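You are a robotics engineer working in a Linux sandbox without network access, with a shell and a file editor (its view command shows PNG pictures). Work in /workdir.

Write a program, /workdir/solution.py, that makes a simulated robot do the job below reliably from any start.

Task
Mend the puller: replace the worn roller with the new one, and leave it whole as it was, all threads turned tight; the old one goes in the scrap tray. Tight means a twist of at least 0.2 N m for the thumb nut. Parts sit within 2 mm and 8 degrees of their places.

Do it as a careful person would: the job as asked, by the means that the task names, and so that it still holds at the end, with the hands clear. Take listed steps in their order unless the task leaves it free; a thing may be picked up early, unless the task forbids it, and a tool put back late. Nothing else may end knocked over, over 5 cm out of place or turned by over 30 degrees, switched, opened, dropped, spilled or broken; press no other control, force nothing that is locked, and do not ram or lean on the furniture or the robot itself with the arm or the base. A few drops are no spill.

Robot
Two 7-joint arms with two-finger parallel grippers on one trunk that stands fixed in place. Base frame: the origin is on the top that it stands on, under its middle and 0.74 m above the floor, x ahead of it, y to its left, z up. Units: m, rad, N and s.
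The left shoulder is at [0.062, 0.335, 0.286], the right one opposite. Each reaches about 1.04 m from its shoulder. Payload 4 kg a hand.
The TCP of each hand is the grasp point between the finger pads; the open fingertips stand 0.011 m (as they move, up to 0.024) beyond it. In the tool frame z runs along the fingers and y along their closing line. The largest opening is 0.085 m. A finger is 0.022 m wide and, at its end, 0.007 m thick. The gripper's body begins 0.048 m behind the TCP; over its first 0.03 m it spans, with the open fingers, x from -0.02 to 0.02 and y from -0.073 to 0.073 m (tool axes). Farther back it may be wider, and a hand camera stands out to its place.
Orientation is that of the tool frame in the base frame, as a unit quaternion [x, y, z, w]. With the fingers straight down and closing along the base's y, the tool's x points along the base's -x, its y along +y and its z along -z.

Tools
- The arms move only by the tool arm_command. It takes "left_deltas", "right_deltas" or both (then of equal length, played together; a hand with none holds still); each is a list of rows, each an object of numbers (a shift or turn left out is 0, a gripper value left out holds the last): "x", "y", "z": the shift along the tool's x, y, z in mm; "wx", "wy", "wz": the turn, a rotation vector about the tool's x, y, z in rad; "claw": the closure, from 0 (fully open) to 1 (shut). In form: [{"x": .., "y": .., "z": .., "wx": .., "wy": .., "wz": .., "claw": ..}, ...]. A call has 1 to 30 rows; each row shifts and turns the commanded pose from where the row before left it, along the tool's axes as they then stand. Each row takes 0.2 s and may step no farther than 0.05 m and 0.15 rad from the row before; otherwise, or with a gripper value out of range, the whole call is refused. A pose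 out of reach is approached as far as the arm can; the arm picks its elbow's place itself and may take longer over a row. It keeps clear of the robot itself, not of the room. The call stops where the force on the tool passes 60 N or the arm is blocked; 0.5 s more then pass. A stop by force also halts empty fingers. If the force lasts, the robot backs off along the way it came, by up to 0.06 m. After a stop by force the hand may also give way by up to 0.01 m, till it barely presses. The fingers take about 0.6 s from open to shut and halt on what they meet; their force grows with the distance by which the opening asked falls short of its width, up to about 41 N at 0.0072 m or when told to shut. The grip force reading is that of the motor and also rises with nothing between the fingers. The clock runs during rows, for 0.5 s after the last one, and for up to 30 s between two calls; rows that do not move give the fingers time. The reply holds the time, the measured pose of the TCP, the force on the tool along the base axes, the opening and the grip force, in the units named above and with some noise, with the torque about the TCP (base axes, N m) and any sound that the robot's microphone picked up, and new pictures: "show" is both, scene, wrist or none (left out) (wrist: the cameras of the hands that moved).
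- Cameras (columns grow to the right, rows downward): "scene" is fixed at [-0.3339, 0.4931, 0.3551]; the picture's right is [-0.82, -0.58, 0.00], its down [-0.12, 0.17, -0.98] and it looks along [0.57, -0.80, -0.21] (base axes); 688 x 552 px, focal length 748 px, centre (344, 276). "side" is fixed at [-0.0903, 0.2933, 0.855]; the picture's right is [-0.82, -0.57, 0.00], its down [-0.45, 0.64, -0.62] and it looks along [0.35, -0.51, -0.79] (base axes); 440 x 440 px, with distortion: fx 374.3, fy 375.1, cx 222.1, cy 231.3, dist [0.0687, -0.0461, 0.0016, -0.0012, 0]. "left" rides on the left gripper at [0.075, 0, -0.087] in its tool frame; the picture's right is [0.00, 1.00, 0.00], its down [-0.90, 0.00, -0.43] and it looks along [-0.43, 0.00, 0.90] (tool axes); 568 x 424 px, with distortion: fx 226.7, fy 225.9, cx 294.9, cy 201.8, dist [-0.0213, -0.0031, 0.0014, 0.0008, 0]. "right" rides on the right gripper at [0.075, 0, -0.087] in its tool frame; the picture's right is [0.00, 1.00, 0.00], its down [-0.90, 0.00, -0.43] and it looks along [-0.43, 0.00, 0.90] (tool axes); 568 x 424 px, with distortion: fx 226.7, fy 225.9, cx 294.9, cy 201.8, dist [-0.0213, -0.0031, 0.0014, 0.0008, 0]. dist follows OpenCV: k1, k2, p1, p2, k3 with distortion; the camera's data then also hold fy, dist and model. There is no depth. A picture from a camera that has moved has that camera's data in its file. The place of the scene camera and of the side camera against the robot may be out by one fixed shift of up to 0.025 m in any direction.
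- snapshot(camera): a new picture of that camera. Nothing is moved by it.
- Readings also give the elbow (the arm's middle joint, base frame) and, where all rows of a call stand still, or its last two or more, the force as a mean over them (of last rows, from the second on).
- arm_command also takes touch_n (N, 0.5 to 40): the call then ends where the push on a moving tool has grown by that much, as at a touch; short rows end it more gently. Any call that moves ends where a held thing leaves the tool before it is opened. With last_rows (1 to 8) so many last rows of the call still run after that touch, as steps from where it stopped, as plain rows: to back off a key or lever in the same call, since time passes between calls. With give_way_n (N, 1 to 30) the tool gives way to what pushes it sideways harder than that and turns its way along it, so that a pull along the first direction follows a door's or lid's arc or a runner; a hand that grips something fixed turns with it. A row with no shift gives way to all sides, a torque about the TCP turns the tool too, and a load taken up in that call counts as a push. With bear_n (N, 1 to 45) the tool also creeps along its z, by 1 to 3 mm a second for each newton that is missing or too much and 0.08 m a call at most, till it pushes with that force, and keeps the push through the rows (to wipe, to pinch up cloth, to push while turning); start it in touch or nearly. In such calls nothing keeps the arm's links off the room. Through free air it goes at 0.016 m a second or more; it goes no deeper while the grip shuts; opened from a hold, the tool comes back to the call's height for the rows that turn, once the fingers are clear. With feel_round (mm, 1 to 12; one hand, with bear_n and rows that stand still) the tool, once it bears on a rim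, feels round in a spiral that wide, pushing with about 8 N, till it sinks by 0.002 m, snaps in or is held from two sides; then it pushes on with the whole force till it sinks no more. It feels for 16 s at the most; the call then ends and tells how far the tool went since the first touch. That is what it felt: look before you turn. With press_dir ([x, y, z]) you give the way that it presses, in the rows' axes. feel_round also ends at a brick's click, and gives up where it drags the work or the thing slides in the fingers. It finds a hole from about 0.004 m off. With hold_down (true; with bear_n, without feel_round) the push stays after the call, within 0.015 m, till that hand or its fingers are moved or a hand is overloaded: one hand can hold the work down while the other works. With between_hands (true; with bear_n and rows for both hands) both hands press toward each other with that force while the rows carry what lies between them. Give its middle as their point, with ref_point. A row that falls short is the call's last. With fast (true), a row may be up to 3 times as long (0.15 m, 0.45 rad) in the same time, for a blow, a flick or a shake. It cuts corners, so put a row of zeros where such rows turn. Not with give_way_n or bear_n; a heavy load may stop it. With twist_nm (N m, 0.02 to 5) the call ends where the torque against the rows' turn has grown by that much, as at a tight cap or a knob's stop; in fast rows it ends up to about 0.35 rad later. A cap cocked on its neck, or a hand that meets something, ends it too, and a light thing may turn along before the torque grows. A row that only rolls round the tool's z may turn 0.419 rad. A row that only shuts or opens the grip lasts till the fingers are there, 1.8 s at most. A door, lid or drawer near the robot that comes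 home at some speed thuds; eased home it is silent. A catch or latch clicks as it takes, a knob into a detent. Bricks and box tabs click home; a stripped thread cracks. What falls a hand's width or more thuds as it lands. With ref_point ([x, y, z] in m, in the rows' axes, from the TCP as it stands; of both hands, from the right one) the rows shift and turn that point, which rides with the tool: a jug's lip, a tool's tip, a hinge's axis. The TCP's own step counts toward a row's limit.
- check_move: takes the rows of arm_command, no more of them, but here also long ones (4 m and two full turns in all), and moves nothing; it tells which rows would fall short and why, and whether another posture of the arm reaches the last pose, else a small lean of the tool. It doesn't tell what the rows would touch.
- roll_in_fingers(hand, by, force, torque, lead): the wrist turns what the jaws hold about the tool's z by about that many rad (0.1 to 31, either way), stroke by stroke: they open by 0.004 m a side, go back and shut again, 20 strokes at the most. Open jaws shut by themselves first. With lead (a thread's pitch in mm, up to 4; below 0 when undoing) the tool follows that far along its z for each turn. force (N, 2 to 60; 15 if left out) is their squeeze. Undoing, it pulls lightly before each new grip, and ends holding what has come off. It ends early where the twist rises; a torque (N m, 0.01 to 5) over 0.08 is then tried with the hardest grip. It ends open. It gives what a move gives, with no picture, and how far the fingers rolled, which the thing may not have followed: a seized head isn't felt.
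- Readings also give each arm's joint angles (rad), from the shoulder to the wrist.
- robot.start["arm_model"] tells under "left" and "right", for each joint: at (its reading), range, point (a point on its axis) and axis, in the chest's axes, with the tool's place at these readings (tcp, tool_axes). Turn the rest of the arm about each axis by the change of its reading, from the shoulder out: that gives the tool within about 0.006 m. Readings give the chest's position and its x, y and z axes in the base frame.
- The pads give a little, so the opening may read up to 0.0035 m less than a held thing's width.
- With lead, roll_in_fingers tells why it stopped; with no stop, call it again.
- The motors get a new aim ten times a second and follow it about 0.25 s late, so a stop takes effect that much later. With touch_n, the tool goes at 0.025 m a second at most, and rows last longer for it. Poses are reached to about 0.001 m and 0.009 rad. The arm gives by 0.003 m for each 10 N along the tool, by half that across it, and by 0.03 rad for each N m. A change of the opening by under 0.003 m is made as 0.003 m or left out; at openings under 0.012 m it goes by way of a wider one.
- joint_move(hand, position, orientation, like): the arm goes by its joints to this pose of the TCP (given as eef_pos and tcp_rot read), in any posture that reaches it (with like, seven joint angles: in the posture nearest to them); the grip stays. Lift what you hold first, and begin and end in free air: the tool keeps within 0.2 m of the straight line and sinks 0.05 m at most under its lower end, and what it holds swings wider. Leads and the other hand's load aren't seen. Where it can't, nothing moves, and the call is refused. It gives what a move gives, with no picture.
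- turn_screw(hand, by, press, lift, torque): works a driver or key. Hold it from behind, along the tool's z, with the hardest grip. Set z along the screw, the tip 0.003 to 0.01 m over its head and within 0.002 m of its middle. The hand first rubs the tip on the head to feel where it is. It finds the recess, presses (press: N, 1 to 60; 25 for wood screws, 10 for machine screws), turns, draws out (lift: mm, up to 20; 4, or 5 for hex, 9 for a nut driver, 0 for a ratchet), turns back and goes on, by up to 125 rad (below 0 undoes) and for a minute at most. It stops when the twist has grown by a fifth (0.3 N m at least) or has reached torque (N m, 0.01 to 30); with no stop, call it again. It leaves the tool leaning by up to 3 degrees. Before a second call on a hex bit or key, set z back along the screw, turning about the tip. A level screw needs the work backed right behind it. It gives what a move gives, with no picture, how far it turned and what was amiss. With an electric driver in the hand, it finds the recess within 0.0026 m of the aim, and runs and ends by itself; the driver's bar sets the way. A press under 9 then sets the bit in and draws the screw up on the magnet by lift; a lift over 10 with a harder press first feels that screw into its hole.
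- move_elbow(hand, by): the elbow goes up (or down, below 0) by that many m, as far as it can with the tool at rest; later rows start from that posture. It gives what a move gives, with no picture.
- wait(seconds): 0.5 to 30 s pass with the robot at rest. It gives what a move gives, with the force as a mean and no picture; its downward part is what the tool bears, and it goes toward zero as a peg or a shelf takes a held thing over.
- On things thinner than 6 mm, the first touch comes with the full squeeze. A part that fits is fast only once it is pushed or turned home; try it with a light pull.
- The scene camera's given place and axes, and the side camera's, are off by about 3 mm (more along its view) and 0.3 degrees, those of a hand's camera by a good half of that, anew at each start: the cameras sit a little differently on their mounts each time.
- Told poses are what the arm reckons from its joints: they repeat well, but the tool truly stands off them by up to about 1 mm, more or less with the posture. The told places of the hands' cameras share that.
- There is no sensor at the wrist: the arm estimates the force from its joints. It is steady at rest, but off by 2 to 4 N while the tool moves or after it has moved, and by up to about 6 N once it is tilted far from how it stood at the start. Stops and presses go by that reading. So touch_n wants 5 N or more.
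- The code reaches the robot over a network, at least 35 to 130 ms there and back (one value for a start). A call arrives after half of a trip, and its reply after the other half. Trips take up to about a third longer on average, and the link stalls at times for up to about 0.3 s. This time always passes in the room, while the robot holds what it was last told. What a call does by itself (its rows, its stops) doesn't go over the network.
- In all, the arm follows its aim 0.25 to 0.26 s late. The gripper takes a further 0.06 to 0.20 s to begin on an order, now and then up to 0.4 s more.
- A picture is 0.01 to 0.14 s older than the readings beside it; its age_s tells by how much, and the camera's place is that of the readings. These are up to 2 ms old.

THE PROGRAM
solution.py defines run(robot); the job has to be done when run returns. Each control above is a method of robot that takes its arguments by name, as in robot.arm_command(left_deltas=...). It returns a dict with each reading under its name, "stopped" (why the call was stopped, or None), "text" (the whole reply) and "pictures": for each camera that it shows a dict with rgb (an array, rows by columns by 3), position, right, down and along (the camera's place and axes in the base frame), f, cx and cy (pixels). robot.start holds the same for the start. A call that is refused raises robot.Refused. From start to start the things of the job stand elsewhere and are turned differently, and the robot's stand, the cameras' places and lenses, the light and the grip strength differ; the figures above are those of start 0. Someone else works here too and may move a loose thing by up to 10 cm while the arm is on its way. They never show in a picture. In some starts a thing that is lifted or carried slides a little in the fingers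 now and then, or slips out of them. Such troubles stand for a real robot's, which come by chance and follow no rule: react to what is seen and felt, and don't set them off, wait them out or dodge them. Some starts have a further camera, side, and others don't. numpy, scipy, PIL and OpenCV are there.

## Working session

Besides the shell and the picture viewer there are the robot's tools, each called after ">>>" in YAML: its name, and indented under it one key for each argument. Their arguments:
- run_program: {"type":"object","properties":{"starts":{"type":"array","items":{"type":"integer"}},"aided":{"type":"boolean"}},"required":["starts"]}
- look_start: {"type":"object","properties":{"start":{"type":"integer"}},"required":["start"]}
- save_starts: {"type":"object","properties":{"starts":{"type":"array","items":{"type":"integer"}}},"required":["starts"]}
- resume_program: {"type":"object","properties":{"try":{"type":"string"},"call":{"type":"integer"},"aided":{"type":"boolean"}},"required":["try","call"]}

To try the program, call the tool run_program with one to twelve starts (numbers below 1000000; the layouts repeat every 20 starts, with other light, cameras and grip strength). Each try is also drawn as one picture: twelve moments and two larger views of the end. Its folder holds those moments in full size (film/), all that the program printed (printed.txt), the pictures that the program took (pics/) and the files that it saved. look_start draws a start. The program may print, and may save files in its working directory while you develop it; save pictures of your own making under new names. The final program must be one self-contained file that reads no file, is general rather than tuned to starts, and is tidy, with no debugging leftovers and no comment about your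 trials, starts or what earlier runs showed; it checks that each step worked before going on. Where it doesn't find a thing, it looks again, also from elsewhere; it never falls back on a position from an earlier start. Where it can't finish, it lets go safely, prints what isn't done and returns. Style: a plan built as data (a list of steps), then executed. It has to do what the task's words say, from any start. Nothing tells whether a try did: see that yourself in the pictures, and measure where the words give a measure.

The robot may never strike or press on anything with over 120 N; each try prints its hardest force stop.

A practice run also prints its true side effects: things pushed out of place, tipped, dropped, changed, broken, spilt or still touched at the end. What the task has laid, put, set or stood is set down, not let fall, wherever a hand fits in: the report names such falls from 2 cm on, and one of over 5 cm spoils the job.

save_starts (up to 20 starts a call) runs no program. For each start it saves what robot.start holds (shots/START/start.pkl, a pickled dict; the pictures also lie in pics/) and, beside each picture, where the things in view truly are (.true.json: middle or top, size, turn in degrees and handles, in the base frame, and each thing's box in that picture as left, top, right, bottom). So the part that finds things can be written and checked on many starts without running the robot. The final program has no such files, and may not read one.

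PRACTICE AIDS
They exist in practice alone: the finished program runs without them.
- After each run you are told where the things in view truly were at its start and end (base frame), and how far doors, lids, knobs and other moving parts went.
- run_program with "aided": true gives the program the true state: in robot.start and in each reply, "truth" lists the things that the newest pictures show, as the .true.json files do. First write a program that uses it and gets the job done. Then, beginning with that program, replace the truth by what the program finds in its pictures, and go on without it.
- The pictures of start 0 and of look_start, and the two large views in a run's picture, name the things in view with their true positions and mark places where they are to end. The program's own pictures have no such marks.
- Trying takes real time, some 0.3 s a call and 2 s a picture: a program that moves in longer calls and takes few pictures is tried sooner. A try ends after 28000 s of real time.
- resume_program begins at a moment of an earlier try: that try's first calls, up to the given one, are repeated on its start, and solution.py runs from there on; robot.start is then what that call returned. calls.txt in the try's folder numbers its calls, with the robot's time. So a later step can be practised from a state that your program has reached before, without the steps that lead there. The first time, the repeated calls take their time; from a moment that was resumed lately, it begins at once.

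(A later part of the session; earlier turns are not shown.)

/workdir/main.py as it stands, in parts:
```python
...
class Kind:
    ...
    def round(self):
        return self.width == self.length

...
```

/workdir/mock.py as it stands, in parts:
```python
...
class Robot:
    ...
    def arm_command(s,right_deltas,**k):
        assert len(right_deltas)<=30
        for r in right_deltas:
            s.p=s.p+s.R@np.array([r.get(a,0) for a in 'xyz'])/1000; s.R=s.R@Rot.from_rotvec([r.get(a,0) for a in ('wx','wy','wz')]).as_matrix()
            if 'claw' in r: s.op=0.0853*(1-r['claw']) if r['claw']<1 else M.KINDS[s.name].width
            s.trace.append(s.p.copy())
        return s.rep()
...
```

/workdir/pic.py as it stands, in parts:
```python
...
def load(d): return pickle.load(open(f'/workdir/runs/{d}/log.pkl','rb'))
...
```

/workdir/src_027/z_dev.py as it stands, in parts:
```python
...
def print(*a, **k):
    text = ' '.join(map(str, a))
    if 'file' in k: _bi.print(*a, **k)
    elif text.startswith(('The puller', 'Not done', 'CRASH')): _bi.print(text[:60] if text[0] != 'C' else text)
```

>>> run_program:
  starts: [300,301,302,303,304,305,306,307,308,309,310,311]

```text
start 300: the program ran to its end; ended at 924 s after 520 calls; force stops 0; side effects: none; picture: runs/027_start300/film.png
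truly, at the start (base frame, m): roller middle [0.101, -0.23, 0.015], turned -30.0 degrees; knurled wheel middle [0.14, 0.008, 0.029], turned -90.0 degrees; bearing plate middle [0.14, 0.025, 0.049], turned -90.0 degrees; large gear middle [0.14, 0.04, 0.058], turned -90.0 degrees; small gear middle [0.14, 0.008, 0.058], turned -90.0 degrees; gear cover middle [0.14, 0.025, 0.071], turned -90.0 degrees; spacer middle [0.14, 0.085, 0.06], turned -90.0 degrees; spacer middle [0.14, -0.035, 0.06], turned -90.0 degrees; thumb nut middle [0.14, 0.085, 0.082], turned -90.0 degrees; thumb nut middle [0.14, -0.035, 0.082], turned -90.0 degrees; worn roller middle [0.14, 0.04, 0.029], turned -90.0 degrees; scrap top [0.27, -0.29, 0.004], turned -90.0 degrees; elastic puller leaflet middle [0.429, -0.115, 0.133], turned -90.0 degrees; scrap tray middle [0.27, -0.29, 0.014], turned -90.0 degrees
truly, at the end (base frame, m): roller middle [0.14, 0.04, 0.029], turned -30.0 degrees; knurled wheel middle [0.14, 0.008, 0.029], turned -90.0 degrees; bearing plate middle [0.14, 0.025, 0.049], turned -90.0 degrees; large gear middle [0.14, 0.04, 0.058], turned -89.0 degrees; small gear middle [0.14, 0.008, 0.058], turned -90.0 degrees; gear cover middle [0.14, 0.025, 0.071], turned -90.0 degrees; spacer middle [0.14, 0.085, 0.06], turned -90.0 degrees; spacer middle [0.14, -0.035, 0.06], turned -90.0 degrees; thumb nut middle [0.14, 0.085, 0.082], turned 34.0 degrees; thumb nut middle [0.14, -0.035, 0.082], turned 34.0 degrees; worn roller middle [0.265, -0.287, 0.019], turned -45.0 degrees; scrap top [0.27, -0.29, 0.004], turned -90.0 degrees; elastic puller leaflet middle [0.429, -0.115, 0.133], turned -90.0 degrees; tension unit leaflet middle [0.429, 0.485, 0.133], turned -90.0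 degrees; scrap tray middle [0.27, -0.29, 0.014], turned -90.0 degrees
The puller is mended and the worn roller is in the scrap tray.

start 301: the program ran to its end; ended at 870 s after 497 calls; force stops 0; side effects: none; picture: runs/027_start301/film.png
truly, at the start (base frame, m): roller middle [0.381, 0.095, 0.015], turned -44.0 degrees; knurled wheel middle [0.24, 0.008, 0.029], turned -90.0 degrees; bearing plate middle [0.24, 0.025, 0.049], turned -90.0 degrees; large gear middle [0.24, 0.04, 0.058], turned -90.0 degrees; small gear middle [0.24, 0.008, 0.058], turned -90.0 degrees; gear cover middle [0.24, 0.025, 0.071], turned -90.0 degrees; spacer middle [0.24, 0.085, 0.06], turned -90.0 degrees; spacer middle [0.24, -0.035, 0.06], turned -90.0 degrees; thumb nut middle [0.24, 0.085, 0.082], turned -90.0 degrees; thumb nut middle [0.24, -0.035, 0.082], turned -90.0 degrees; worn roller middle [0.24, 0.04, 0.029], turned -90.0 degrees; scrap top [0.37, -0.29, 0.004], turned -90.0 degrees; elastic puller leaflet middle [0.533, -0.126, 0.133], turned -89.0 degrees; scrap tray middle [0.37, -0.29, 0.014], turned -90.0 degrees
truly, at the end (base frame, m): roller middle [0.24, 0.04, 0.029], turned -89.0 degrees; knurled wheel middle [0.24, 0.008, 0.029], turned -90.0 degrees; bearing plate middle [0.24, 0.025, 0.049], turned -90.0 degrees; large gear middle [0.24, 0.04, 0.058], turned -90.0 degrees; small gear middle [0.24, 0.008, 0.058], turned -90.0 degrees; gear cover middle [0.24, 0.024, 0.071], turned -91.0 degrees; spacer middle [0.24, 0.085, 0.06], turned -90.0 degrees; spacer middle [0.24, -0.035, 0.06], turned -89.0 degrees; thumb nut middle [0.24, 0.085, 0.082], turned 20.0 degrees; thumb nut middle [0.24, -0.035, 0.082],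 turned 32.0 degrees; worn roller middle [0.371, -0.29, 0.019], turned -45.0 degrees; scrap top [0.37, -0.29, 0.004], turned -90.0 degrees; tension unit leaflet middle [0.529, 0.485, 0.133], turned -90.0 degrees; elastic puller leaflet middle [0.533, -0.126, 0.133], turned -89.0 degrees; scrap tray middle [0.37, -0.29, 0.014], turned -90.0 degrees
The puller is mended and the worn roller is in the scrap tray.

start 302: the program ran to its end; ended at 849 s after 497 calls; force stops 0; side effects: none; picture: runs/027_start302/film.png
truly, at the start (base frame, m): roller middle [0.186, -0.106, 0.015], turned 42.0 degrees; knurled wheel middle [0.19, 0.008, 0.029], turned -90.0 degrees; bearing plate middle [0.19, 0.025, 0.049], turned -90.0 degrees; large gear middle [0.19, 0.04, 0.058], turned -90.0 degrees; small gear middle [0.19, 0.008, 0.058], turned -90.0 degrees; gear cover middle [0.19, 0.025, 0.071], turned -90.0 degrees; spacer middle [0.19, -0.035, 0.06], turned -90.0 degrees; thumb nut middle [0.19, 0.085, 0.082], turned -90.0 degrees; thumb nut middle [0.19, -0.035, 0.082], turned -90.0 degrees; worn roller middle [0.19, 0.04, 0.029], turned -90.0 degrees; scrap top [0.32, -0.29, 0.004], turned -90.0 degrees; elastic puller leaflet middle [0.479, -0.141, 0.133], turned -91.0 degrees; scrap tray middle [0.32, -0.29, 0.014], turned -90.0 degrees
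truly, at the end (base frame, m): roller middle [0.19, 0.04, 0.029], turned 41.0 degrees; knurled wheel middle [0.19, 0.008, 0.029], turned -90.0 degrees; bearing plate middle [0.189, 0.025, 0.049], turned -90.0 degrees; large gear middle [0.19, 0.04, 0.058], turned -77.0 degrees; small gear middle [0.19, 0.008, 0.058], turned -90.0 degrees; gear cover middle [0.19, 0.025, 0.071], turned -91.0 degrees; spacer middle [0.19, -0.035, 0.06], turned -90.0 degrees; thumb nut middle [0.19, 0.085, 0.082], turned 32.0 degrees; thumb nut middle [0.19, -0.035, 0.082], turned 32.0 degrees; worn roller middle [0.32, -0.29, 0.019], turned -45.0 degrees; scrap top [0.32, -0.29, 0.004], turned -90.0 degrees; tension unit leaflet middle [0.479, 0.485, 0.133], turned -90.0 degrees; elastic puller leaflet middle [0.479, -0.141, 0.133], turned -91.0 degrees; scrap tray middle [0.32, -0.29, 0.014], turned -90.0 degrees
The puller is mended and the worn roller is in the scrap tray.

start 303: the program ran to its end; ended at 914 s after 519 calls; force stops 0; side effects: none; picture: runs/027_start303/film.png
truly, at the start (base frame, m): roller middle [0.355, -0.019, 0.015], turned -37.0 degrees; knurled wheel middle [0.24, 0.058, 0.029], turned -90.0 degrees; bearing plate middle [0.24, 0.075, 0.049], turned -90.0 degrees; large gear middle [0.24, 0.09, 0.058], turned -90.0 degrees; gear cover middle [0.24, 0.075, 0.071], turned -90.0 degrees; spacer middle [0.24, 0.135, 0.06], turned -90.0 degrees; thumb nut middle [0.24, 0.135, 0.082], turned -90.0 degrees; thumb nut middle [0.24, 0.015, 0.082], turned -90.0 degrees; worn roller middle [0.24, 0.09, 0.029], turned -90.0 degrees; scrap top [0.308, -0.171, 0.004], turned -177.0 degrees; elastic puller leaflet middle [0.517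, -0.108, 0.133], turned -95.0 degrees; scrap tray middle [0.308, -0.171, 0.014], turned -177.0 degrees; tension unit leaflet middle [0.529, 0.535, 0.133], turned -90.0 degrees
truly, at the end (base frame, m): roller middle [0.24, 0.09, 0.029], turned -104.0 degrees; knurled wheel middle [0.24, 0.058, 0.029], turned -90.0 degrees; bearing plate middle [0.24, 0.075, 0.049], turned -90.0 degrees; large gear middle [0.24, 0.09, 0.058], turned -91.0 degrees; gear cover middle [0.24, 0.075, 0.071], turned -90.0 degrees; spacer middle [0.24, 0.135, 0.06], turned -90.0 degrees; thumb nut middle [0.24, 0.135, 0.082], turned 65.0 degrees; thumb nut middle [0.24, 0.015, 0.082], turned 17.0 degrees; worn roller middle [0.306, -0.171, 0.019], turned -96.0 degrees; scrap top [0.308, -0.171, 0.004], turned -177.0 degrees; scrap tray middle [0.308, -0.171, 0.014], turned -177.0 degrees; tension unit leaflet middle [0.529, 0.535, 0.133], turned -90.0 degrees; elastic puller leaflet middle [0.517, -0.108, 0.133], turned -95.0 degrees
put_on: the new roller is not where it was
The puller is mended and the worn roller is in the scrap tray.

start 304: the program ran to its end; ended at 996 s after 562 calls; force stops 0; side effects: none; picture: runs/027_start304/film.png
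truly, at the start (base frame, m): roller middle [0.205, -0.077, 0.015], turned 161.0 degrees; knurled wheel middle [0.24, 0.058, 0.029], turned -90.0 degrees; bearing plate middle [0.24, 0.075, 0.049], turned -90.0 degrees; large gear middle [0.24, 0.09, 0.058], turned -90.0 degrees; small gear middle [0.24, 0.058, 0.058], turned -90.0 degrees; gear cover middle [0.24, 0.075, 0.071], turned -90.0 degrees; spacer middle [0.24, 0.015, 0.06], turned -90.0 degrees; thumb nut middle [0.24, 0.135, 0.082], turned -90.0 degrees; thumb nut middle [0.24, 0.015, 0.082], turned -90.0 degrees; worn roller middle [0.24, 0.09, 0.029], turned -90.0 degrees; scrap top [0.337, -0.182, 0.004], turned -87.0 degrees; elastic puller leaflet middle [0.518, -0.076, 0.133], turned -86.0 degrees; scrap tray middle [0.337, -0.182, 0.014], turned -87.0 degrees
truly, at the end (base frame, m): roller middle [0.24, 0.09, 0.029], turned 161.0 degrees; knurled wheel middle [0.24, 0.058, 0.029], turned -90.0 degrees; bearing plate middle [0.24, 0.075, 0.049], turned -90.0 degrees; large gear middle [0.24, 0.09, 0.058], turned -90.0 degrees; small gear middle [0.24, 0.058, 0.058], turned -79.0 degrees; gear cover middle [0.24, 0.075, 0.071], turned -90.0 degrees; spacer middle [0.24, 0.015, 0.06], turned -91.0 degrees; thumb nut middle [0.24, 0.135, 0.082], turned 33.0 degrees; thumb nut middle [0.24, 0.015, 0.082], turned 18.0 degrees; worn roller middle [0.335, -0.182, 0.019], turned -30.0 degrees; scrap top [0.337, -0.182, 0.004], turned -87.0 degrees; tension unit leaflet middle [0.529, 0.535, 0.133], turned -90.0 degrees; elastic puller leaflet middle [0.518, -0.076, 0.133], turned -86.0 degrees; scrap tray middle [0.337, -0.182, 0.014], turned -87.0 degrees
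take_off: stopped in row 4 (right hand): the held thing left the tool; the commanded pose is now the measured one
put_on: the gear cover does not go down to its seat
The puller is mended and the worn roller is in the scrap tray.

start 305: the program ran to its end; ended at 907 s after 512 calls; force stops 0; side effects: none; picture: runs/027_start305/film.png
truly, at the start (base frame, m): roller middle [0.249, -0.075, 0.015], turned 0.0 degrees; knurled wheel middle [0.29, 0.008, 0.029], turned -90.0 degrees; bearing plate middle [0.29, 0.025, 0.049], turned -90.0 degrees; large gear middle [0.29, 0.04, 0.058], turned -90.0 degrees; small gear middle [0.29, 0.008, 0.058], turned -90.0 degrees; gear cover middle [0.29, 0.025, 0.071], turned -90.0 degrees; spacer middle [0.29, 0.085, 0.06], turned -90.0 degrees; thumb nut middle [0.29, 0.085, 0.082], turned -90.0 degrees; thumb nut middle [0.29, -0.035, 0.082], turned -90.0 degrees; worn roller middle [0.29, 0.04, 0.029], turned -90.0 degrees; scrap top [0.36, -0.131, 0.004], turned -8.0 degrees; elastic puller leaflet middle [0.569, -0.068, 0.133], turned -94.0 degrees; scrap tray middle [0.36, -0.131, 0.014], turned -8.0 degrees; tension unit leaflet middle [0.579, 0.485, 0.133], turned -90.0 degrees
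truly, at the end (base frame, m): roller middle [0.29, 0.04, 0.029], turned 15.0 degrees; knurled wheel middle [0.29, 0.008, 0.029], turned -90.0 degrees; bearing plate middle [0.29, 0.025, 0.049], turned -90.0 degrees; large gear middle [0.29, 0.04, 0.058], turned -90.0 degrees; small gear middle [0.29, 0.008, 0.058], turned -90.0 degrees; gear cover middle [0.289, 0.025, 0.071], turned -90.0 degrees; spacer middle [0.29, 0.085, 0.06], turned -90.0 degrees; thumb nut middle [0.29, 0.085, 0.082], turned 50.0 degrees; thumb nut middle [0.29, -0.035, 0.082], turned 33.0 degrees; worn roller middle [0.358, -0.13, 0.019], turned -90.0 degrees; scrap top [0.36, -0.131, 0.004], turned -8.0 degrees; scrap tray middle [0.36, -0.131, 0.014], turned -8.0 degrees; tension unit leaflet middle [0.579, 0.485, 0.133], turned -90.0 degrees; elastic puller leaflet middle [0.569, -0.068, 0.133], turned -94.0 degrees
put_on: the left thumb nut is not where it was
The puller is mended and the worn roller is in the scrap tray.

start 306: the program ran to its end; ended at 909 s after 541 calls; force stops 0; side effects: none; picture: runs/027_start306/film.png
truly, at the start (base frame, m): roller middle [0.279, -0.146, 0.015], turned -12.0 degrees; knurled wheel middle [0.24, 0.058, 0.029], turned -90.0 degrees; bearing plate middle [0.24, 0.075, 0.049], turned -90.0 degrees; large gear middle [0.24, 0.09, 0.058], turned -90.0 degrees; small gear middle [0.24, 0.058, 0.058], turned -90.0 degrees; gear cover middle [0.24, 0.075, 0.071], turned -90.0 degrees; spacer middle [0.24, 0.135, 0.06], turned -90.0 degrees; thumb nut middle [0.24, 0.135, 0.082], turned -90.0 degrees; thumb nut middle [0.24, 0.015, 0.082], turned -90.0 degrees; worn roller middle [0.24, 0.09, 0.029], turned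 -90.0 degrees; scrap top [0.156, -0.012, 0.004], turned -93.0 degrees; elastic puller leaflet middle [0.479, 0.038, 0.133], turned -89.0 degrees; scrap tray middle [0.156, -0.012, 0.014], turned -93.0 degrees
truly, at the end (base frame, m): roller middle [0.24, 0.09, 0.029], turned -12.0 degrees; knurled wheel middle [0.24, 0.058, 0.029], turned -90.0 degrees; bearing plate middle [0.24, 0.075, 0.049], turned -90.0 degrees; large gear middle [0.24, 0.09, 0.058], turned -90.0 degrees; small gear middle [0.24, 0.058, 0.058], turned -90.0 degrees; gear cover middle [0.24, 0.075, 0.071], turned -90.0 degrees; spacer middle [0.24, 0.135, 0.06], turned -91.0 degrees; thumb nut middle [0.24, 0.135, 0.082], turned 33.0 degrees; thumb nut middle [0.24, 0.015, 0.082], turned 34.0 degrees; worn roller middle [0.153, -0.012, 0.019], turned -45.0 degrees; scrap top [0.156, -0.012, 0.004], turned -93.0 degrees; scrap tray middle [0.156, -0.012, 0.014], turned -93.0 degrees; elastic puller leaflet middle [0.479, 0.038, 0.133], turned -89.0 degrees; tension unit leaflet middle [0.529, 0.535, 0.133], turned -90.0 degrees
put_on: the left spacer is not where it was
The puller is mended and the worn roller is in the scrap tray.

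start 307: the program ran to its end; ended at 869 s after 502 calls; force stops 0; side effects: none; picture: runs/027_start307/film.png
truly, at the start (base frame, m): roller middle [0.347, -0.275, 0.015], turned -17.0 degrees; knurled wheel middle [0.29, 0.008, 0.029], turned -90.0 degrees; bearing plate middle [0.29, 0.025, 0.049], turned -90.0 degrees; large gear middle [0.29, 0.04, 0.058], turned -90.0 degrees; small gear middle [0.29, 0.008, 0.058], turned -90.0 degrees; gear cover middle [0.29, 0.025, 0.071], turned -90.0 degrees; spacer middle [0.29, 0.085, 0.06], turned -90.0 degrees; thumb nut middle [0.29, 0.085, 0.082], turned -90.0 degrees; thumb nut middle [0.29, -0.035, 0.082], turned -90.0 degrees; worn roller middle [0.29, 0.04, 0.029], turned -90.0 degrees; scrap top [0.343, -0.174, 0.004], turned 100.0 degrees; elastic puller leaflet middle [0.579, -0.115, 0.133], turned -90.0 degrees; scrap tray middle [0.343, -0.174, 0.014], turned 100.0 degrees
truly, at the end (base frame, m): roller middle [0.29, 0.04, 0.029], turned -17.0 degrees; knurled wheel middle [0.29, 0.008, 0.029], turned -90.0 degrees; bearing plate middle [0.29, 0.025, 0.049], turned -90.0 degrees; large gear middle [0.29, 0.04, 0.058], turned -90.0 degrees; small gear middle [0.29, 0.008, 0.058], turned -91.0 degrees; gear cover middle [0.29, 0.025, 0.071], turned -90.0 degrees; spacer middle [0.29, 0.085, 0.06], turned -91.0 degrees; thumb nut middle [0.29, 0.085, 0.082], turned 33.0 degrees; thumb nut middle [0.29, -0.035, 0.082], turned 77.0 degrees; worn roller middle [0.341, -0.175, 0.019], turned -135.0 degrees; scrap top [0.343, -0.174, 0.004], turned 100.0 degrees; scrap tray middle [0.343, -0.174, 0.014], turned 100.0 degrees; tension unit leaflet middle [0.579, 0.485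, 0.133], turned -90.0 degrees; elastic puller leaflet middle [0.579, -0.115, 0.133], turned -90.0 degrees
The puller is mended and the worn roller is in the scrap tray.

start 308: the program ran to its end; ended at 1116 s after 643 calls; force stops 0; side effects: none; picture: runs/027_start308/film.png
truly, at the start (base frame, m): roller middle [0.408, 0.001, 0.015], turned 173.0 degrees; knurled wheel middle [0.29, 0.008, 0.029], turned -90.0 degrees; bearing plate middle [0.29, 0.025, 0.049], turned -90.0 degrees; large gear middle [0.29, 0.04, 0.058], turned -90.0 degrees; gear cover middle [0.29, 0.025, 0.071], turned -90.0 degrees; spacer middle [0.29, 0.085, 0.06], turned -90.0 degrees; thumb nut middle [0.29, 0.085, 0.082], turned -90.0 degrees; thumb nut middle [0.29, -0.035, 0.082], turned -90.0 degrees; worn roller middle [0.29, 0.04, 0.029], turned -90.0 degrees; scrap top [0.327, -0.177, 0.004], turned -148.0 degrees; elastic puller leaflet middle [0.569, -0.166, 0.133], turned -91.0 degrees; tension unit leaflet middle [0.579, 0.485, 0.133], turned -90.0 degrees; scrap tray middle [0.327, -0.177, 0.014], turned -148.0 degrees
truly, at the end (base frame, m): roller middle [0.29, 0.04, 0.029], turned 127.0 degrees; knurled wheel middle [0.29, 0.008, 0.029], turned -90.0 degrees; bearing plate middle [0.29, 0.026, 0.049], turned -90.0 degrees; large gear middle [0.29, 0.04, 0.058], turned -90.0 degrees; gear cover middle [0.29, 0.025, 0.071], turned -90.0 degrees; spacer middle [0.29, 0.085, 0.06], turned -90.0 degrees; thumb nut middle [0.29, 0.085, 0.082], turned 15.0 degrees; thumb nut middle [0.29, -0.035, 0.082], turned -101.0 degrees; worn roller middle [0.327, -0.177, 0.019], turned -89.0 degrees; scrap top [0.327, -0.177, 0.004], turned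 -148.0 degrees; scrap tray middle [0.327, -0.177, 0.014], turned -148.0 degrees; tension unit leaflet middle [0.579, 0.485, 0.133], turned -90.0 degrees; elastic puller leaflet middle [0.569, -0.166, 0.133], turned -91.0 degrees
take_off: stopped in row 6 (right hand): the held thing left the tool; the commanded pose is now the measured one
put_on: stopped in row 12 (right hand): the held thing left the tool; the commanded pose is now the measured one
The puller is mended and the worn roller is in the scrap tray.

start 309: the program ran to its end; ended at 1150 s after 663 calls; force stops 0; side effects: none; picture: runs/027_start309/film.png
truly, at the start (base frame, m): roller middle [0.382, -0.074, 0.015], turned -175.0 degrees; knurled wheel middle [0.29, 0.008, 0.029], turned -90.0 degrees; bearing plate middle [0.29, 0.025, 0.049], turned -90.0 degrees; large gear middle [0.29, 0.04, 0.058], turned -90.0 degrees; small gear middle [0.29, 0.008, 0.058], turned -90.0 degrees; gear cover middle [0.29, 0.025, 0.071], turned -90.0 degrees; spacer middle [0.29, 0.085, 0.06], turned -90.0 degrees; thumb nut middle [0.29, 0.085, 0.082], turned -90.0 degrees; thumb nut middle [0.29, -0.035, 0.082], turned -90.0 degrees; worn roller middle [0.29, 0.04, 0.029], turned -90.0 degrees; scrap top [0.42, -0.29, 0.004], turned -90.0 degrees; elastic puller leaflet middle [0.585, -0.035, 0.133], turned -91.0 degrees; scrap tray middle [0.42, -0.29, 0.014], turned -90.0 degrees; tension unit leaflet middle [0.579, 0.485, 0.133], turned -90.0 degrees
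truly, at the end (base frame, m): roller middle [0.29, 0.04, 0.029], turned 170.0 degrees; knurled wheel middle [0.29, 0.008, 0.029], turned -90.0 degrees; bearing plate middle [0.29, 0.025, 0.049], turned -90.0 degrees; large gear middle [0.29, 0.04, 0.058], turned -90.0 degrees; small gear middle [0.29, 0.008, 0.058], turned -72.0 degrees; gear cover middle [0.29, 0.025, 0.071], turned -91.0 degrees; spacer middle [0.29, 0.085, 0.06], turned -90.0 degrees; thumb nut middle [0.29, 0.085, 0.082], turned -147.0 degrees; thumb nut middle [0.29, -0.035, 0.082], turned 32.0 degrees; worn roller middle [0.417, -0.29, 0.019], turned -45.0 degrees; scrap top [0.42, -0.29, 0.004], turned -90.0 degrees; tension unit leaflet middle [0.579, 0.485, 0.133], turned -90.0 degrees; elastic puller leaflet middle [0.585, -0.035, 0.133], turned -91.0 degrees
take_off: stopped in row 5 (right hand): the held thing left the tool; the commanded pose is now the measured one
put_on: the gear cover does not go down to its seat
put_on: the arm fell short
put_on: stopped in row 3 (right hand): the held thing left the tool; the commanded pose is now the measured one
put_on: there is no room for the hand
put_on: stopped in row 2 (right hand): the force on the tool changed by as much as was asked; the commanded pose now lies on the row's line, as far along as the tool got
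put_on: the gear cover is not between the fingers
put_on: there is no room for the hand
The puller is mended and the worn roller is in the scrap tray.

start 310: the program ran to its end; ended at 911 s after 516 calls; force stops 0; side effects: none; picture: runs/027_start310/film.png
truly, at the start (base frame, m): roller middle [0.433, 0.027, 0.015], turned -52.0 degrees; knurled wheel middle [0.29, 0.058, 0.029], turned -90.0 degrees; bearing plate middle [0.29, 0.075, 0.049], turned -90.0 degrees; large gear middle [0.29, 0.09, 0.058], turned -90.0 degrees; gear cover middle [0.29, 0.075, 0.071], turned -90.0 degrees; spacer middle [0.29, 0.015, 0.06], turned -90.0 degrees; thumb nut middle [0.29, 0.135, 0.082], turned -90.0 degrees; thumb nut middle [0.29, 0.015, 0.082], turned -90.0 degrees; worn roller middle [0.29, 0.09, 0.029], turned -90.0 degrees; scrap top [0.324, -0.137, 0.004], turned -80.0 degrees; elastic puller leaflet middle [0.582, -0.031, 0.133], turned -89.0 degrees; scrap tray middle [0.324, -0.137, 0.014], turned -80.0 degrees
truly, at the end (base frame, m): roller middle [0.29, 0.09, 0.029], turned -138.0 degrees; knurled wheel middle [0.29, 0.058, 0.029], turned -90.0 degrees; bearing plate middle [0.29, 0.075, 0.049], turned -90.0 degrees; large gear middle [0.29, 0.09, 0.058], turned -90.0 degrees; gear cover middle [0.29, 0.075, 0.071], turned -90.0 degrees; spacer middle [0.29, 0.015, 0.06], turned -90.0 degrees; thumb nut middle [0.29, 0.135, 0.082], turned 23.0 degrees; thumb nut middle [0.29, 0.015, 0.082], turned 34.0 degrees; worn roller middle [0.322, -0.137, 0.019], turned -134.0 degrees; scrap top [0.324, -0.137, 0.004], turned -80.0 degrees; scrap tray middle [0.324, -0.137, 0.014], turned -80.0 degrees; tension unit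 leaflet middle [0.579, 0.535, 0.133], turned -90.0 degrees; elastic puller leaflet middle [0.582, -0.031, 0.133], turned -89.0 degrees
put_on: the left spacer is not where it was
The puller is mended and the worn roller is in the scrap tray.

start 311: the program ran to its end; ended at 922 s after 522 calls; force stops 0; side effects: none; picture: runs/027_start311/film.png
truly, at the start (base frame, m): roller middle [0.144, -0.2, 0.015], turned 17.0 degrees; knurled wheel middle [0.14, 0.058, 0.029], turned -90.0 degrees; bearing plate middle [0.14, 0.075, 0.049], turned -90.0 degrees; small gear middle [0.14, 0.058, 0.058], turned -90.0 degrees; gear cover middle [0.14, 0.075, 0.071], turned -90.0 degrees; spacer middle [0.14, 0.015, 0.06], turned -90.0 degrees; thumb nut middle [0.14, 0.135, 0.082], turned -90.0 degrees; thumb nut middle [0.14, 0.015, 0.082], turned -90.0 degrees; worn roller middle [0.14, 0.09, 0.029], turned -90.0 degrees; scrap top [0.27, -0.24, 0.004], turned -90.0 degrees; elastic puller leaflet middle [0.432, -0.099, 0.133], turned -89.0 degrees; scrap tray middle [0.27, -0.24, 0.014], turned -90.0 degrees; tension unit leaflet middle [0.429, 0.535, 0.133], turned -90.0 degrees
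truly, at the end (base frame, m): roller middle [0.14, 0.09, 0.029], turned 17.0 degrees; knurled wheel middle [0.14, 0.058, 0.029], turned -90.0 degrees; bearing plate middle [0.14, 0.076, 0.049], turned -90.0 degrees; small gear middle [0.14, 0.058, 0.058], turned -90.0 degrees; gear cover middle [0.14, 0.076, 0.071], turned -90.0 degrees; spacer middle [0.14, 0.015, 0.06], turned -90.0 degrees; thumb nut middle [0.14, 0.135, 0.082], turned 33.0 degrees; thumb nut middle [0.14, 0.015, 0.082], turned 32.0 degrees; worn roller middle [0.269, -0.238, 0.019], turned -46.0 degrees; scrap top [0.27, -0.24, 0.004], turned -90.0 degrees; elastic puller leaflet middle [0.432, -0.099, 0.133], turned -89.0 degrees; tension unit leaflet middle [0.429, 0.535, 0.133], turned -90.0 degrees; scrap tray middle [0.27, -0.24, 0.014], turned -90.0 degrees
The puller is mended and the worn roller is in the scrap tray.
```

```bash
cd /workdir; ls runs/027_start304; head -5 runs/027_start304/calls.txt | cut -c1-300; ls runs/027_start304/pics | head -5; grep -n "feel_round\|held thing" runs/027_start304/calls.txt runs/027_start309/calls.txt | cut -c1-220
```

```text
calls.txt
film
film.png
pics
printed.txt
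solution.py
1 1.0 s arm_command
2 3.3 s joint_move
3 4.2 s arm_command
4 9.0 s joint_move
5 10.0 s arm_command
000_left.json
000_left.png
000_right.json
000_right.png
000_scene.json
```

View /workdir/runs/027_start309/film.png

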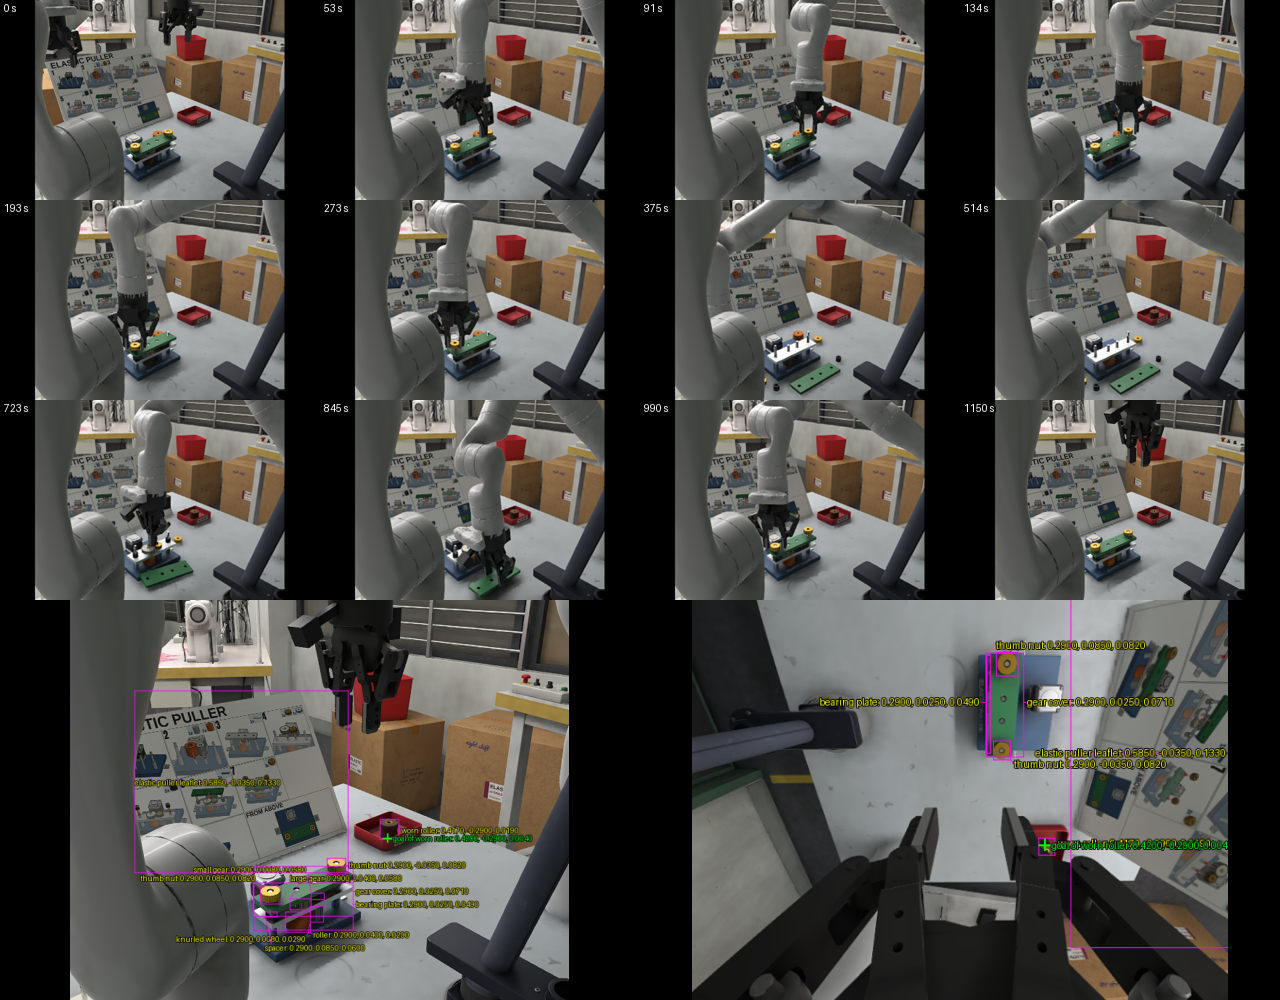

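```bash
cd /workdir && for r in 304 309; do echo == $r; python3 - <<E
import json,glob,numpy as np
for f in sorted(glob.glob('runs/027_start$r/pics/*_right.json')):
    j=json.load(open(f)); print(f.split('/')[-1][:3],np.round(np.array(j['position'])*1000).astype(int).tolist(),end='; ')
print()
E
done; awk '{d=$2-p; p=$2; if (d>5) print $1,$2,d}' runs/027_start304/calls.txt | tr '\n' ';'; echo; awk '{d=$2-p; p=$2; if (d>5) print $1,$2,d}' runs/027_start309/calls.txt | tr '\n' ';'
```

```text
== 304
000 [283, -117, 459]; 007 [302, -126, 418]; 009 [242, 55, 418]; 012 [242, 246, 418]; 016 [242, 149, 278]; 018 [242, 110, 213]; 021 [316, 74, 213]; 023 [241, 40, 213]; 026 [241, 150, 213]; 082 [188, 254, 169]; 130 [315, 21, 169]; 144 [153, 111, 165]; 158 [324, 264, 168]; 174 [261, 10, 169]; 188 [144, 219, 167]; 202 [81, 156, 165]; 230 [388, 281, 164]; 236 [336, -128, 226]; 246 [271, -145, 216]; 252 [270, -144, 180]; 257 [205, -2, 177]; 259 [206, -1, 148]; 266 [241, 165, 204]; 280 [388, 282, 166]; 282 [388, 282, 125]; 289 [241, 149, 206]; 305 [80, 156, 167]; 307 [80, 156, 128]; 314 [241, 164, 193]; 325 [143, 219, 169]; 327 [144, 218, 129]; 334 [241, 132, 194]; 345 [262, 11, 170]; 347 [262, 13, 134]; 353 [241, 210, 211]; 365 [323, 264, 170]; 367 [324, 263, 134]; 374 [241, 90, 211]; 384 [153, 111, 166]; 386 [154, 111, 125]; 393 [241, 150, 207]; 419 [134, 146, 168]; 423 [134, 147, 166]; 425 [135, 147, 126]; 432 [241, 150, 207]; 448 [316, 20, 169]; 450 [316, 20, 134]; 456 [241, 211, 211]; 466 [170, 251, 170]; 468 [170, 250, 134]; 475 [240, 90, 212]; 606 [338, -133, 226]; 609 [337, -131, 231]; 613 [239, 125, 231]; 
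== 309
000 [343, -189, 409]; 008 [300, -124, 418]; 010 [240, 56, 418]; 013 [240, 246, 417]; 017 [289, 102, 278]; 019 [288, 62, 213]; 022 [364, 27, 212]; 024 [288, -8, 212]; 027 [289, 103, 213]; 083 [377, 218, 168]; 135 [332, -41, 169]; 149 [197, 94, 165]; 164 [233, 202, 168]; 178 [215, -13, 168]; 192 [225, 198, 169]; 207 [394, 264, 166]; 223 [269, -103, 307]; 227 [267, -112, 206]; 232 [264, -86, 166]; 234 [264, -86, 125]; 245 [125, 137, 165]; 249 [414, -227, 225]; 260 [364, -234, 217]; 265 [364, -235, 181]; 270 [360, 2, 177]; 272 [361, 1, 148]; 280 [290, 116, 203]; 291 [125, 138, 166]; 293 [125, 138, 126]; 301 [290, 102, 208]; 317 [394, 264, 168]; 320 [393, 265, 128]; 327 [289, 117, 192]; 337 [240, 208, 168]; 339 [240, 208, 130]; 347 [289, 84, 194]; 357 [214, -14, 170]; 359 [214, -14, 134]; 365 [290, 162, 210]; 376 [234, 203, 169]; 378 [233, 202, 133]; 384 [289, 42, 211]; 394 [197, 94, 165]; 396 [198, 93, 125]; 404 [290, 101, 207]; 432 [188, 121, 169]; 436 [189, 122, 166]; 438 [188, 122, 126]; 456 [338, 40, 342]; 460 [217, 83, 206]; 474 [170, 83, 307]; 478 [243, 76, 206]; 484 [222, 56, 192]; 486 [222, 55, 151]; 494 [225, 77, 184]; 496 [225, 77, 144]; 504 [215, 82, 307]; 508 [215, -88, 327]; 511 [214, 252, 326]; 516 [113, 81, 287]; 520 [219, 84, 206]; 534 [170, 85, 307]; 538 [180, 89, 206]; 543 [177, 130, 153]; 545 [177, 130, 113]; 553 [290, 119, 195]; 568 [332, -42, 170]; 570 [332, -42, 135]; 576 [289, 162, 211]; 588 [377, 218, 169]; 590 [377, 218, 135]; 597 [288, 42, 212]; 710 [420, -239, 226]; 713 [418, -238, 232]; 717 [287, 76, 231]; 
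11 34.9 17.6;20 51.9 5.3;359 609.0 17.8;361 626.7 16.8;363 645.0 17;365 663.4 17.2;
4 10.6 5.1;11 35.9 17;20 53.0 5.3;368 632.0 17.2;370 649.7 16.8;372 668.2 17.2;374 686.5 17;
```

```bash
cd /workdir && python3 - <<'E'
import cv2,numpy as np
def im(r,n,box=None,s=1):
    a=cv2.imread(f'runs/027_start{r}/pics/{n:03d}_right.png')
    if box: a=a[box[1]:box[3],box[0]:box[2]]
    a=cv2.resize(a,None,fx=s,fy=s,interpolation=cv2.INTER_CUBIC); cv2.putText(a,f'{r} {n}',(4,16),0,0.6,(255,0,255),2); return a
b=(170,0,420,330)
rows=[np.hstack([im(304,n,b,1.5) for n in (374,386,393,425,432)]),np.hstack([im(309,n,b,1.5) for n in (384,396,404,545,553)])]
cv2.imwrite('v/pic.png',np.vstack(rows))
E
sed -n 350,372p runs/027_start304/calls.txt | tr '\n' ';'
```

```text
350 582.1 s arm_command;351 583.2 s arm_command;352 584.8 s arm_command;353 585.8 s arm_command;354 586.9 s arm_command;355 587.9 s arm_command;356 589.1 s arm_command;357 589.9 s arm_command;358 591.2 s arm_command;359 609.0 s arm_command;360 609.9 s arm_command;361 626.7 s arm_command;362 628.0 s arm_command;363 645.0 s arm_command;364 646.2 s arm_command;365 663.4 s arm_command;366 664.7 s arm_command;367 666.6 s check_move;368 667.8 s arm_command;369 668.9 s arm_command;370 672.0 s arm_command;371 673.0 s arm_command;372 674.1 s arm_command;
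```

View /workdir/v/pic.png

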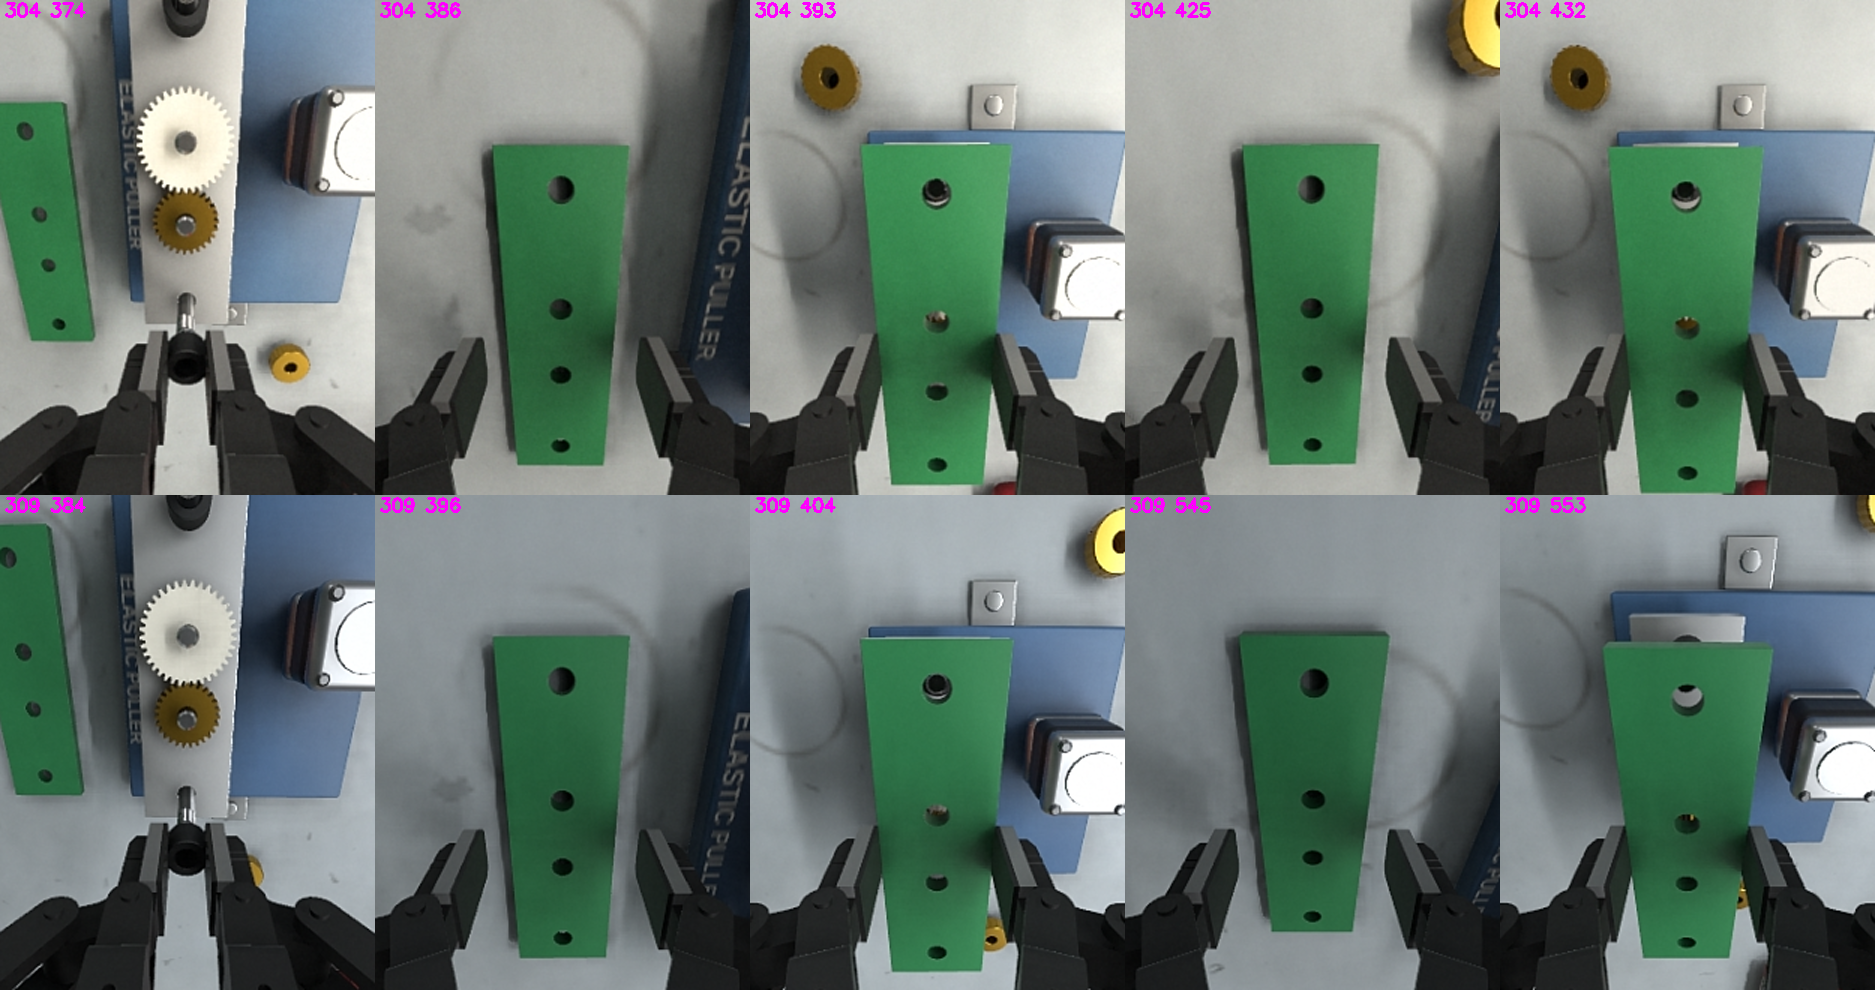

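```bash
cd /workdir && for d in runs/02[2-6]_*; do awk -v d=$d '/STEP/{step=$0} / feel /{c[step]++} END{for(s in c) print d, s, c[s]}' $d/notes.txt; done | cut -c6-; grep -h -B3 -A3 " feel " runs/026_*/notes.txt | cut -c1-260 | head -50
cat > solution.py <<'E'
import numpy as np
def run(robot):
    s=robot.start
    print({k:s[k] for k in ('right_eef_pos','right_tcp_rot','right_force','right_moment','right_opening','stopped')})
    r=robot.arm_command(right_deltas=[{'x':0.0}]*3,show='both')
    print(r['right_eef_pos'],r['right_force'],r['right_moment'])
    for t in r['truth']: print(t['name'],t.get('centre'),t.get('yaw'),t.get('tilt'))
E
```

```text
022_start213 [261 t492] STEP put_on bearing plate 1
022_start213 [221 t431] STEP put_on bearing plate 1
022_start217 [323 t549] STEP put_on gear cover 1
022_start217 [220 t419] STEP put_on bearing plate 1
022_start220 [265 t494] STEP put_on bearing plate 1
023_start222 [260 t483] STEP put_on large gear 1
023_start227 [279 t521] STEP put_on large gear 1
023_start235 [230 t454] STEP put_on bearing plate 1
023_start235 [257 t502] STEP put_on large gear 1
023_start235 [282 t549] STEP put_on small gear 1
023_start236 [243 t483] STEP put_on bearing plate 1
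023_start236 [270 t529] STEP put_on large gear 1
023_start236 [360 t657] STEP put_on gear cover 1
024_start240 [308 t553] STEP put_on small gear 4
024_start241 [660 t994] STEP put_on left spacer 1
024_start243 [876 t1536] STEP put_on gear cover 1
024_start246 [219 t446] STEP put_on bearing plate 1
024_start248 [692 t1037] STEP put_on gear cover 1
024_start251 [339 t620] STEP put_on bearing plate 1
024_start252 [445 t710] STEP put_on gear cover 1
024_start252 [292 t530] STEP put_on bearing plate 1
024_start254 [514 t845] STEP put_on bearing plate 2
024_start255 [286 t537] STEP put_on new roller 3
024_start256 [705 t1178] STEP put_on gear cover 1
025_start263 [417 t690] STEP put_on gear cover 1
025_start263 [281 t524] STEP put_on bearing plate 1
025_start270 [493 t810] STEP put_on left spacer 1
026_start286 [219 t443] STEP put_on bearing plate 1
026_start292 [223 t458] STEP put_on bearing plate 1
026_start292 [330 t583] STEP put_on gear cover 1
026_start295 [344 t600] STEP put_on gear cover 1
[244 t470]   push [240.2  75.1  67.5] off [ 0.3  0.6 31.6] F [-0.7, -1.5, 1.7]
[245 t478]    STOP stopped in row 3 (right hand): it sank and bears again, or is held from two sides; the commanded pose is now the measured one [240.4  74.9  68.4]
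[245 t478]    TEXT the right tool went since the first touch: [0.0, -0.0007, -0.0305]
[245 t478]   feel [240.4  74.9  68.4]
[246 t479]   push [240.2  75.1  67.5] off [-0.  -0.1  1. ] F [-0.3, -3.1, 0.2]
[248 t481] STEP put_on large gear
[250 t482]   best [34.4 89.2 24.7] [-90.   0.] of 82
--
[248 t486]   push [240.6  74.7  67.4] off [ 0.8  0.3 24.7] F [-0.2, -0.7, 2.1]
[249 t494]    STOP stopped in row 3 (right hand): it sank and bears again, or is held from two sides; the commanded pose is now the measured one [241.   73.8  67.9]
[249 t494]    TEXT the right tool went since the first touch: [-0.0003, -0.001, -0.0243]
[249 t494]   feel [241.   73.8  67.9]
[250 t495]   push [240.6  74.7  67.4] off [-0.3  0.2  1.1] F [1.4, -0.8, 0.6]
[252 t497] STEP put_on large gear
[254 t498]   best [232.5 -89.7  24.7] [-90.   0.] of 213
--
[352 t608]   push [240.8  75.   89.2] off [0.5 0.6 9.1] F [-0.4, -0.9, 0.7]
[353 t615]    STOP stopped in row 3 (right hand): it sank and bears again, or is held from two sides; the commanded pose is now the measured one [239.8  74.9  89.5]
[353 t615]    TEXT the right tool went since the first touch: [-0.0013, -0.0005, -0.0083]
[353 t615]   feel [239.8  74.9  89.5]
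[354 t616]   push [240.8  75.   89.2] off [-0.1  0.6  0.1] F [0.9, -1.2, -0.4]
[356 t618] STEP put_on left thumb nut
[358 t619]   best [331.7 -36.1  26.6] [-90.   0.] of 184
--
[366 t624]   push [139.7  74.9  89. ] off [0.2 0.8 9.3] F [-0.4, 0.4, 0.7]
[367 t629]    STOP stopped in row 3 (right hand): it sank and bears again, or is held from two sides; the commanded pose is now the measured one [139.2  74.7  90. ]
[367 t629]    TEXT the right tool went since the first touch: [-0.0007, -0.0011, -0.0084]
[367 t629]   feel [139.2  74.7  90. ]
[368 t629]   push [139.7  74.9  89. ] off [-0.4  0.1  1. ] F [-1.8, -0.9, 1.5]
[370 t632] STEP put_on left thumb nut
[372 t633]   best [179.  223.4  26.6] [-135.    0.] of 110
```

>>> resume_program:
  try: "027_start304"
  call: 358
  aided: true

```text
start 304: the program ran to its end; ended at 592 s after 1 calls; force stops 0; side effects: ef cover is still touched; picture: runs/028_start304/film.png
truly, at the start (base frame, m): roller middle [0.205, -0.077, 0.015], turned 161.0 degrees; knurled wheel middle [0.24, 0.058, 0.029], turned -90.0 degrees; bearing plate middle [0.24, 0.075, 0.049], turned -90.0 degrees; large gear middle [0.24, 0.09, 0.058], turned -90.0 degrees; small gear middle [0.24, 0.058, 0.058], turned -90.0 degrees; gear cover middle [0.24, 0.075, 0.071], turned -90.0 degrees; spacer middle [0.24, 0.015, 0.06], turned -90.0 degrees; thumb nut middle [0.24, 0.135, 0.082], turned -90.0 degrees; thumb nut middle [0.24, 0.015, 0.082], turned -90.0 degrees; worn roller middle [0.24, 0.09, 0.029], turned -90.0 degrees; scrap top [0.337, -0.182, 0.004], turned -87.0 degrees; elastic puller leaflet middle [0.518, -0.076, 0.133], turned -86.0 degrees; scrap tray middle [0.337, -0.182, 0.014], turned -87.0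 degrees
truly, at the end (base frame, m): roller middle [0.24, 0.09, 0.029], turned 161.0 degrees; knurled wheel middle [0.24, 0.058, 0.029], turned -90.0 degrees; bearing plate middle [0.24, 0.075, 0.049], turned -90.0 degrees; large gear middle [0.24, 0.09, 0.058], turned -90.0 degrees; small gear middle [0.24, 0.058, 0.058], turned -79.0 degrees; gear cover middle [0.24, 0.076, 0.079], turned -90.0 degrees; spacer middle [0.24, 0.135, 0.06], turned -90.0 degrees; spacer middle [0.24, 0.015, 0.06], turned -90.0 degrees; thumb nut middle [0.315, -0.055, 0.008], turned 54.0 degrees; thumb nut middle [0.188, 0.178, 0.008], turned 54.0 degrees; worn roller middle [0.335, -0.182, 0.019], turned -30.0 degrees; scrap top [0.337, -0.182, 0.004], turned -87.0 degrees; scrap tray middle [0.337, -0.182, 0.014], turned -87.0 degrees; elastic puller leaflet middle [0.518, -0.076, 0.133], turned -86.0 degrees; tension unit leaflet middle [0.529, 0.535, 0.133], turned -90.0 degrees
{'right_eef_pos': [0.24, 0.075, 0.1023], 'right_tcp_rot': [0.708, 0.706, 0.0, -0.001], 'right_force': [-0.1, -1.9, 0.8], 'right_moment': [0.17, -0.1, -0.05], 'right_opening': 0.044, 'stopped': "stopped in row 4 (right hand): the force on the tool changed by as much as was asked; the commanded pose now lies on the row's line, as far along as the tool got"}
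[0.2401, 0.075, 0.1023] [0.3, -3.1, 0.4] [0.36, -0.08, -0.02]
roller [0.24, 0.09, 0.029] 161.0 0
knurled wheel [0.24, 0.058, 0.029] -90.0 0
bearing plate [0.24, 0.075, 0.049] -90.0 0
large gear [0.24, 0.09, 0.058] -90.0 0
small gear [0.24, 0.058, 0.058] -79.0 0
gear cover [0.24, 0.076, 0.079] -90.0 0
spacer [0.24, 0.135, 0.06] -90.0 0
spacer [0.24, 0.015, 0.06] -90.0 0
thumb nut [0.315, -0.055, 0.008] 54.0 0
thumb nut [0.188, 0.178, 0.008] 54.0 0
worn roller [0.335, -0.182, 0.019] -30.0 0
scrap None -87.0 None
scrap tray [0.337, -0.182, 0.014] -87.0 0
elastic puller leaflet [0.518, -0.076, 0.133] -86.0 0
tension unit leaflet [0.529, 0.535, 0.133] -90.0 0
```

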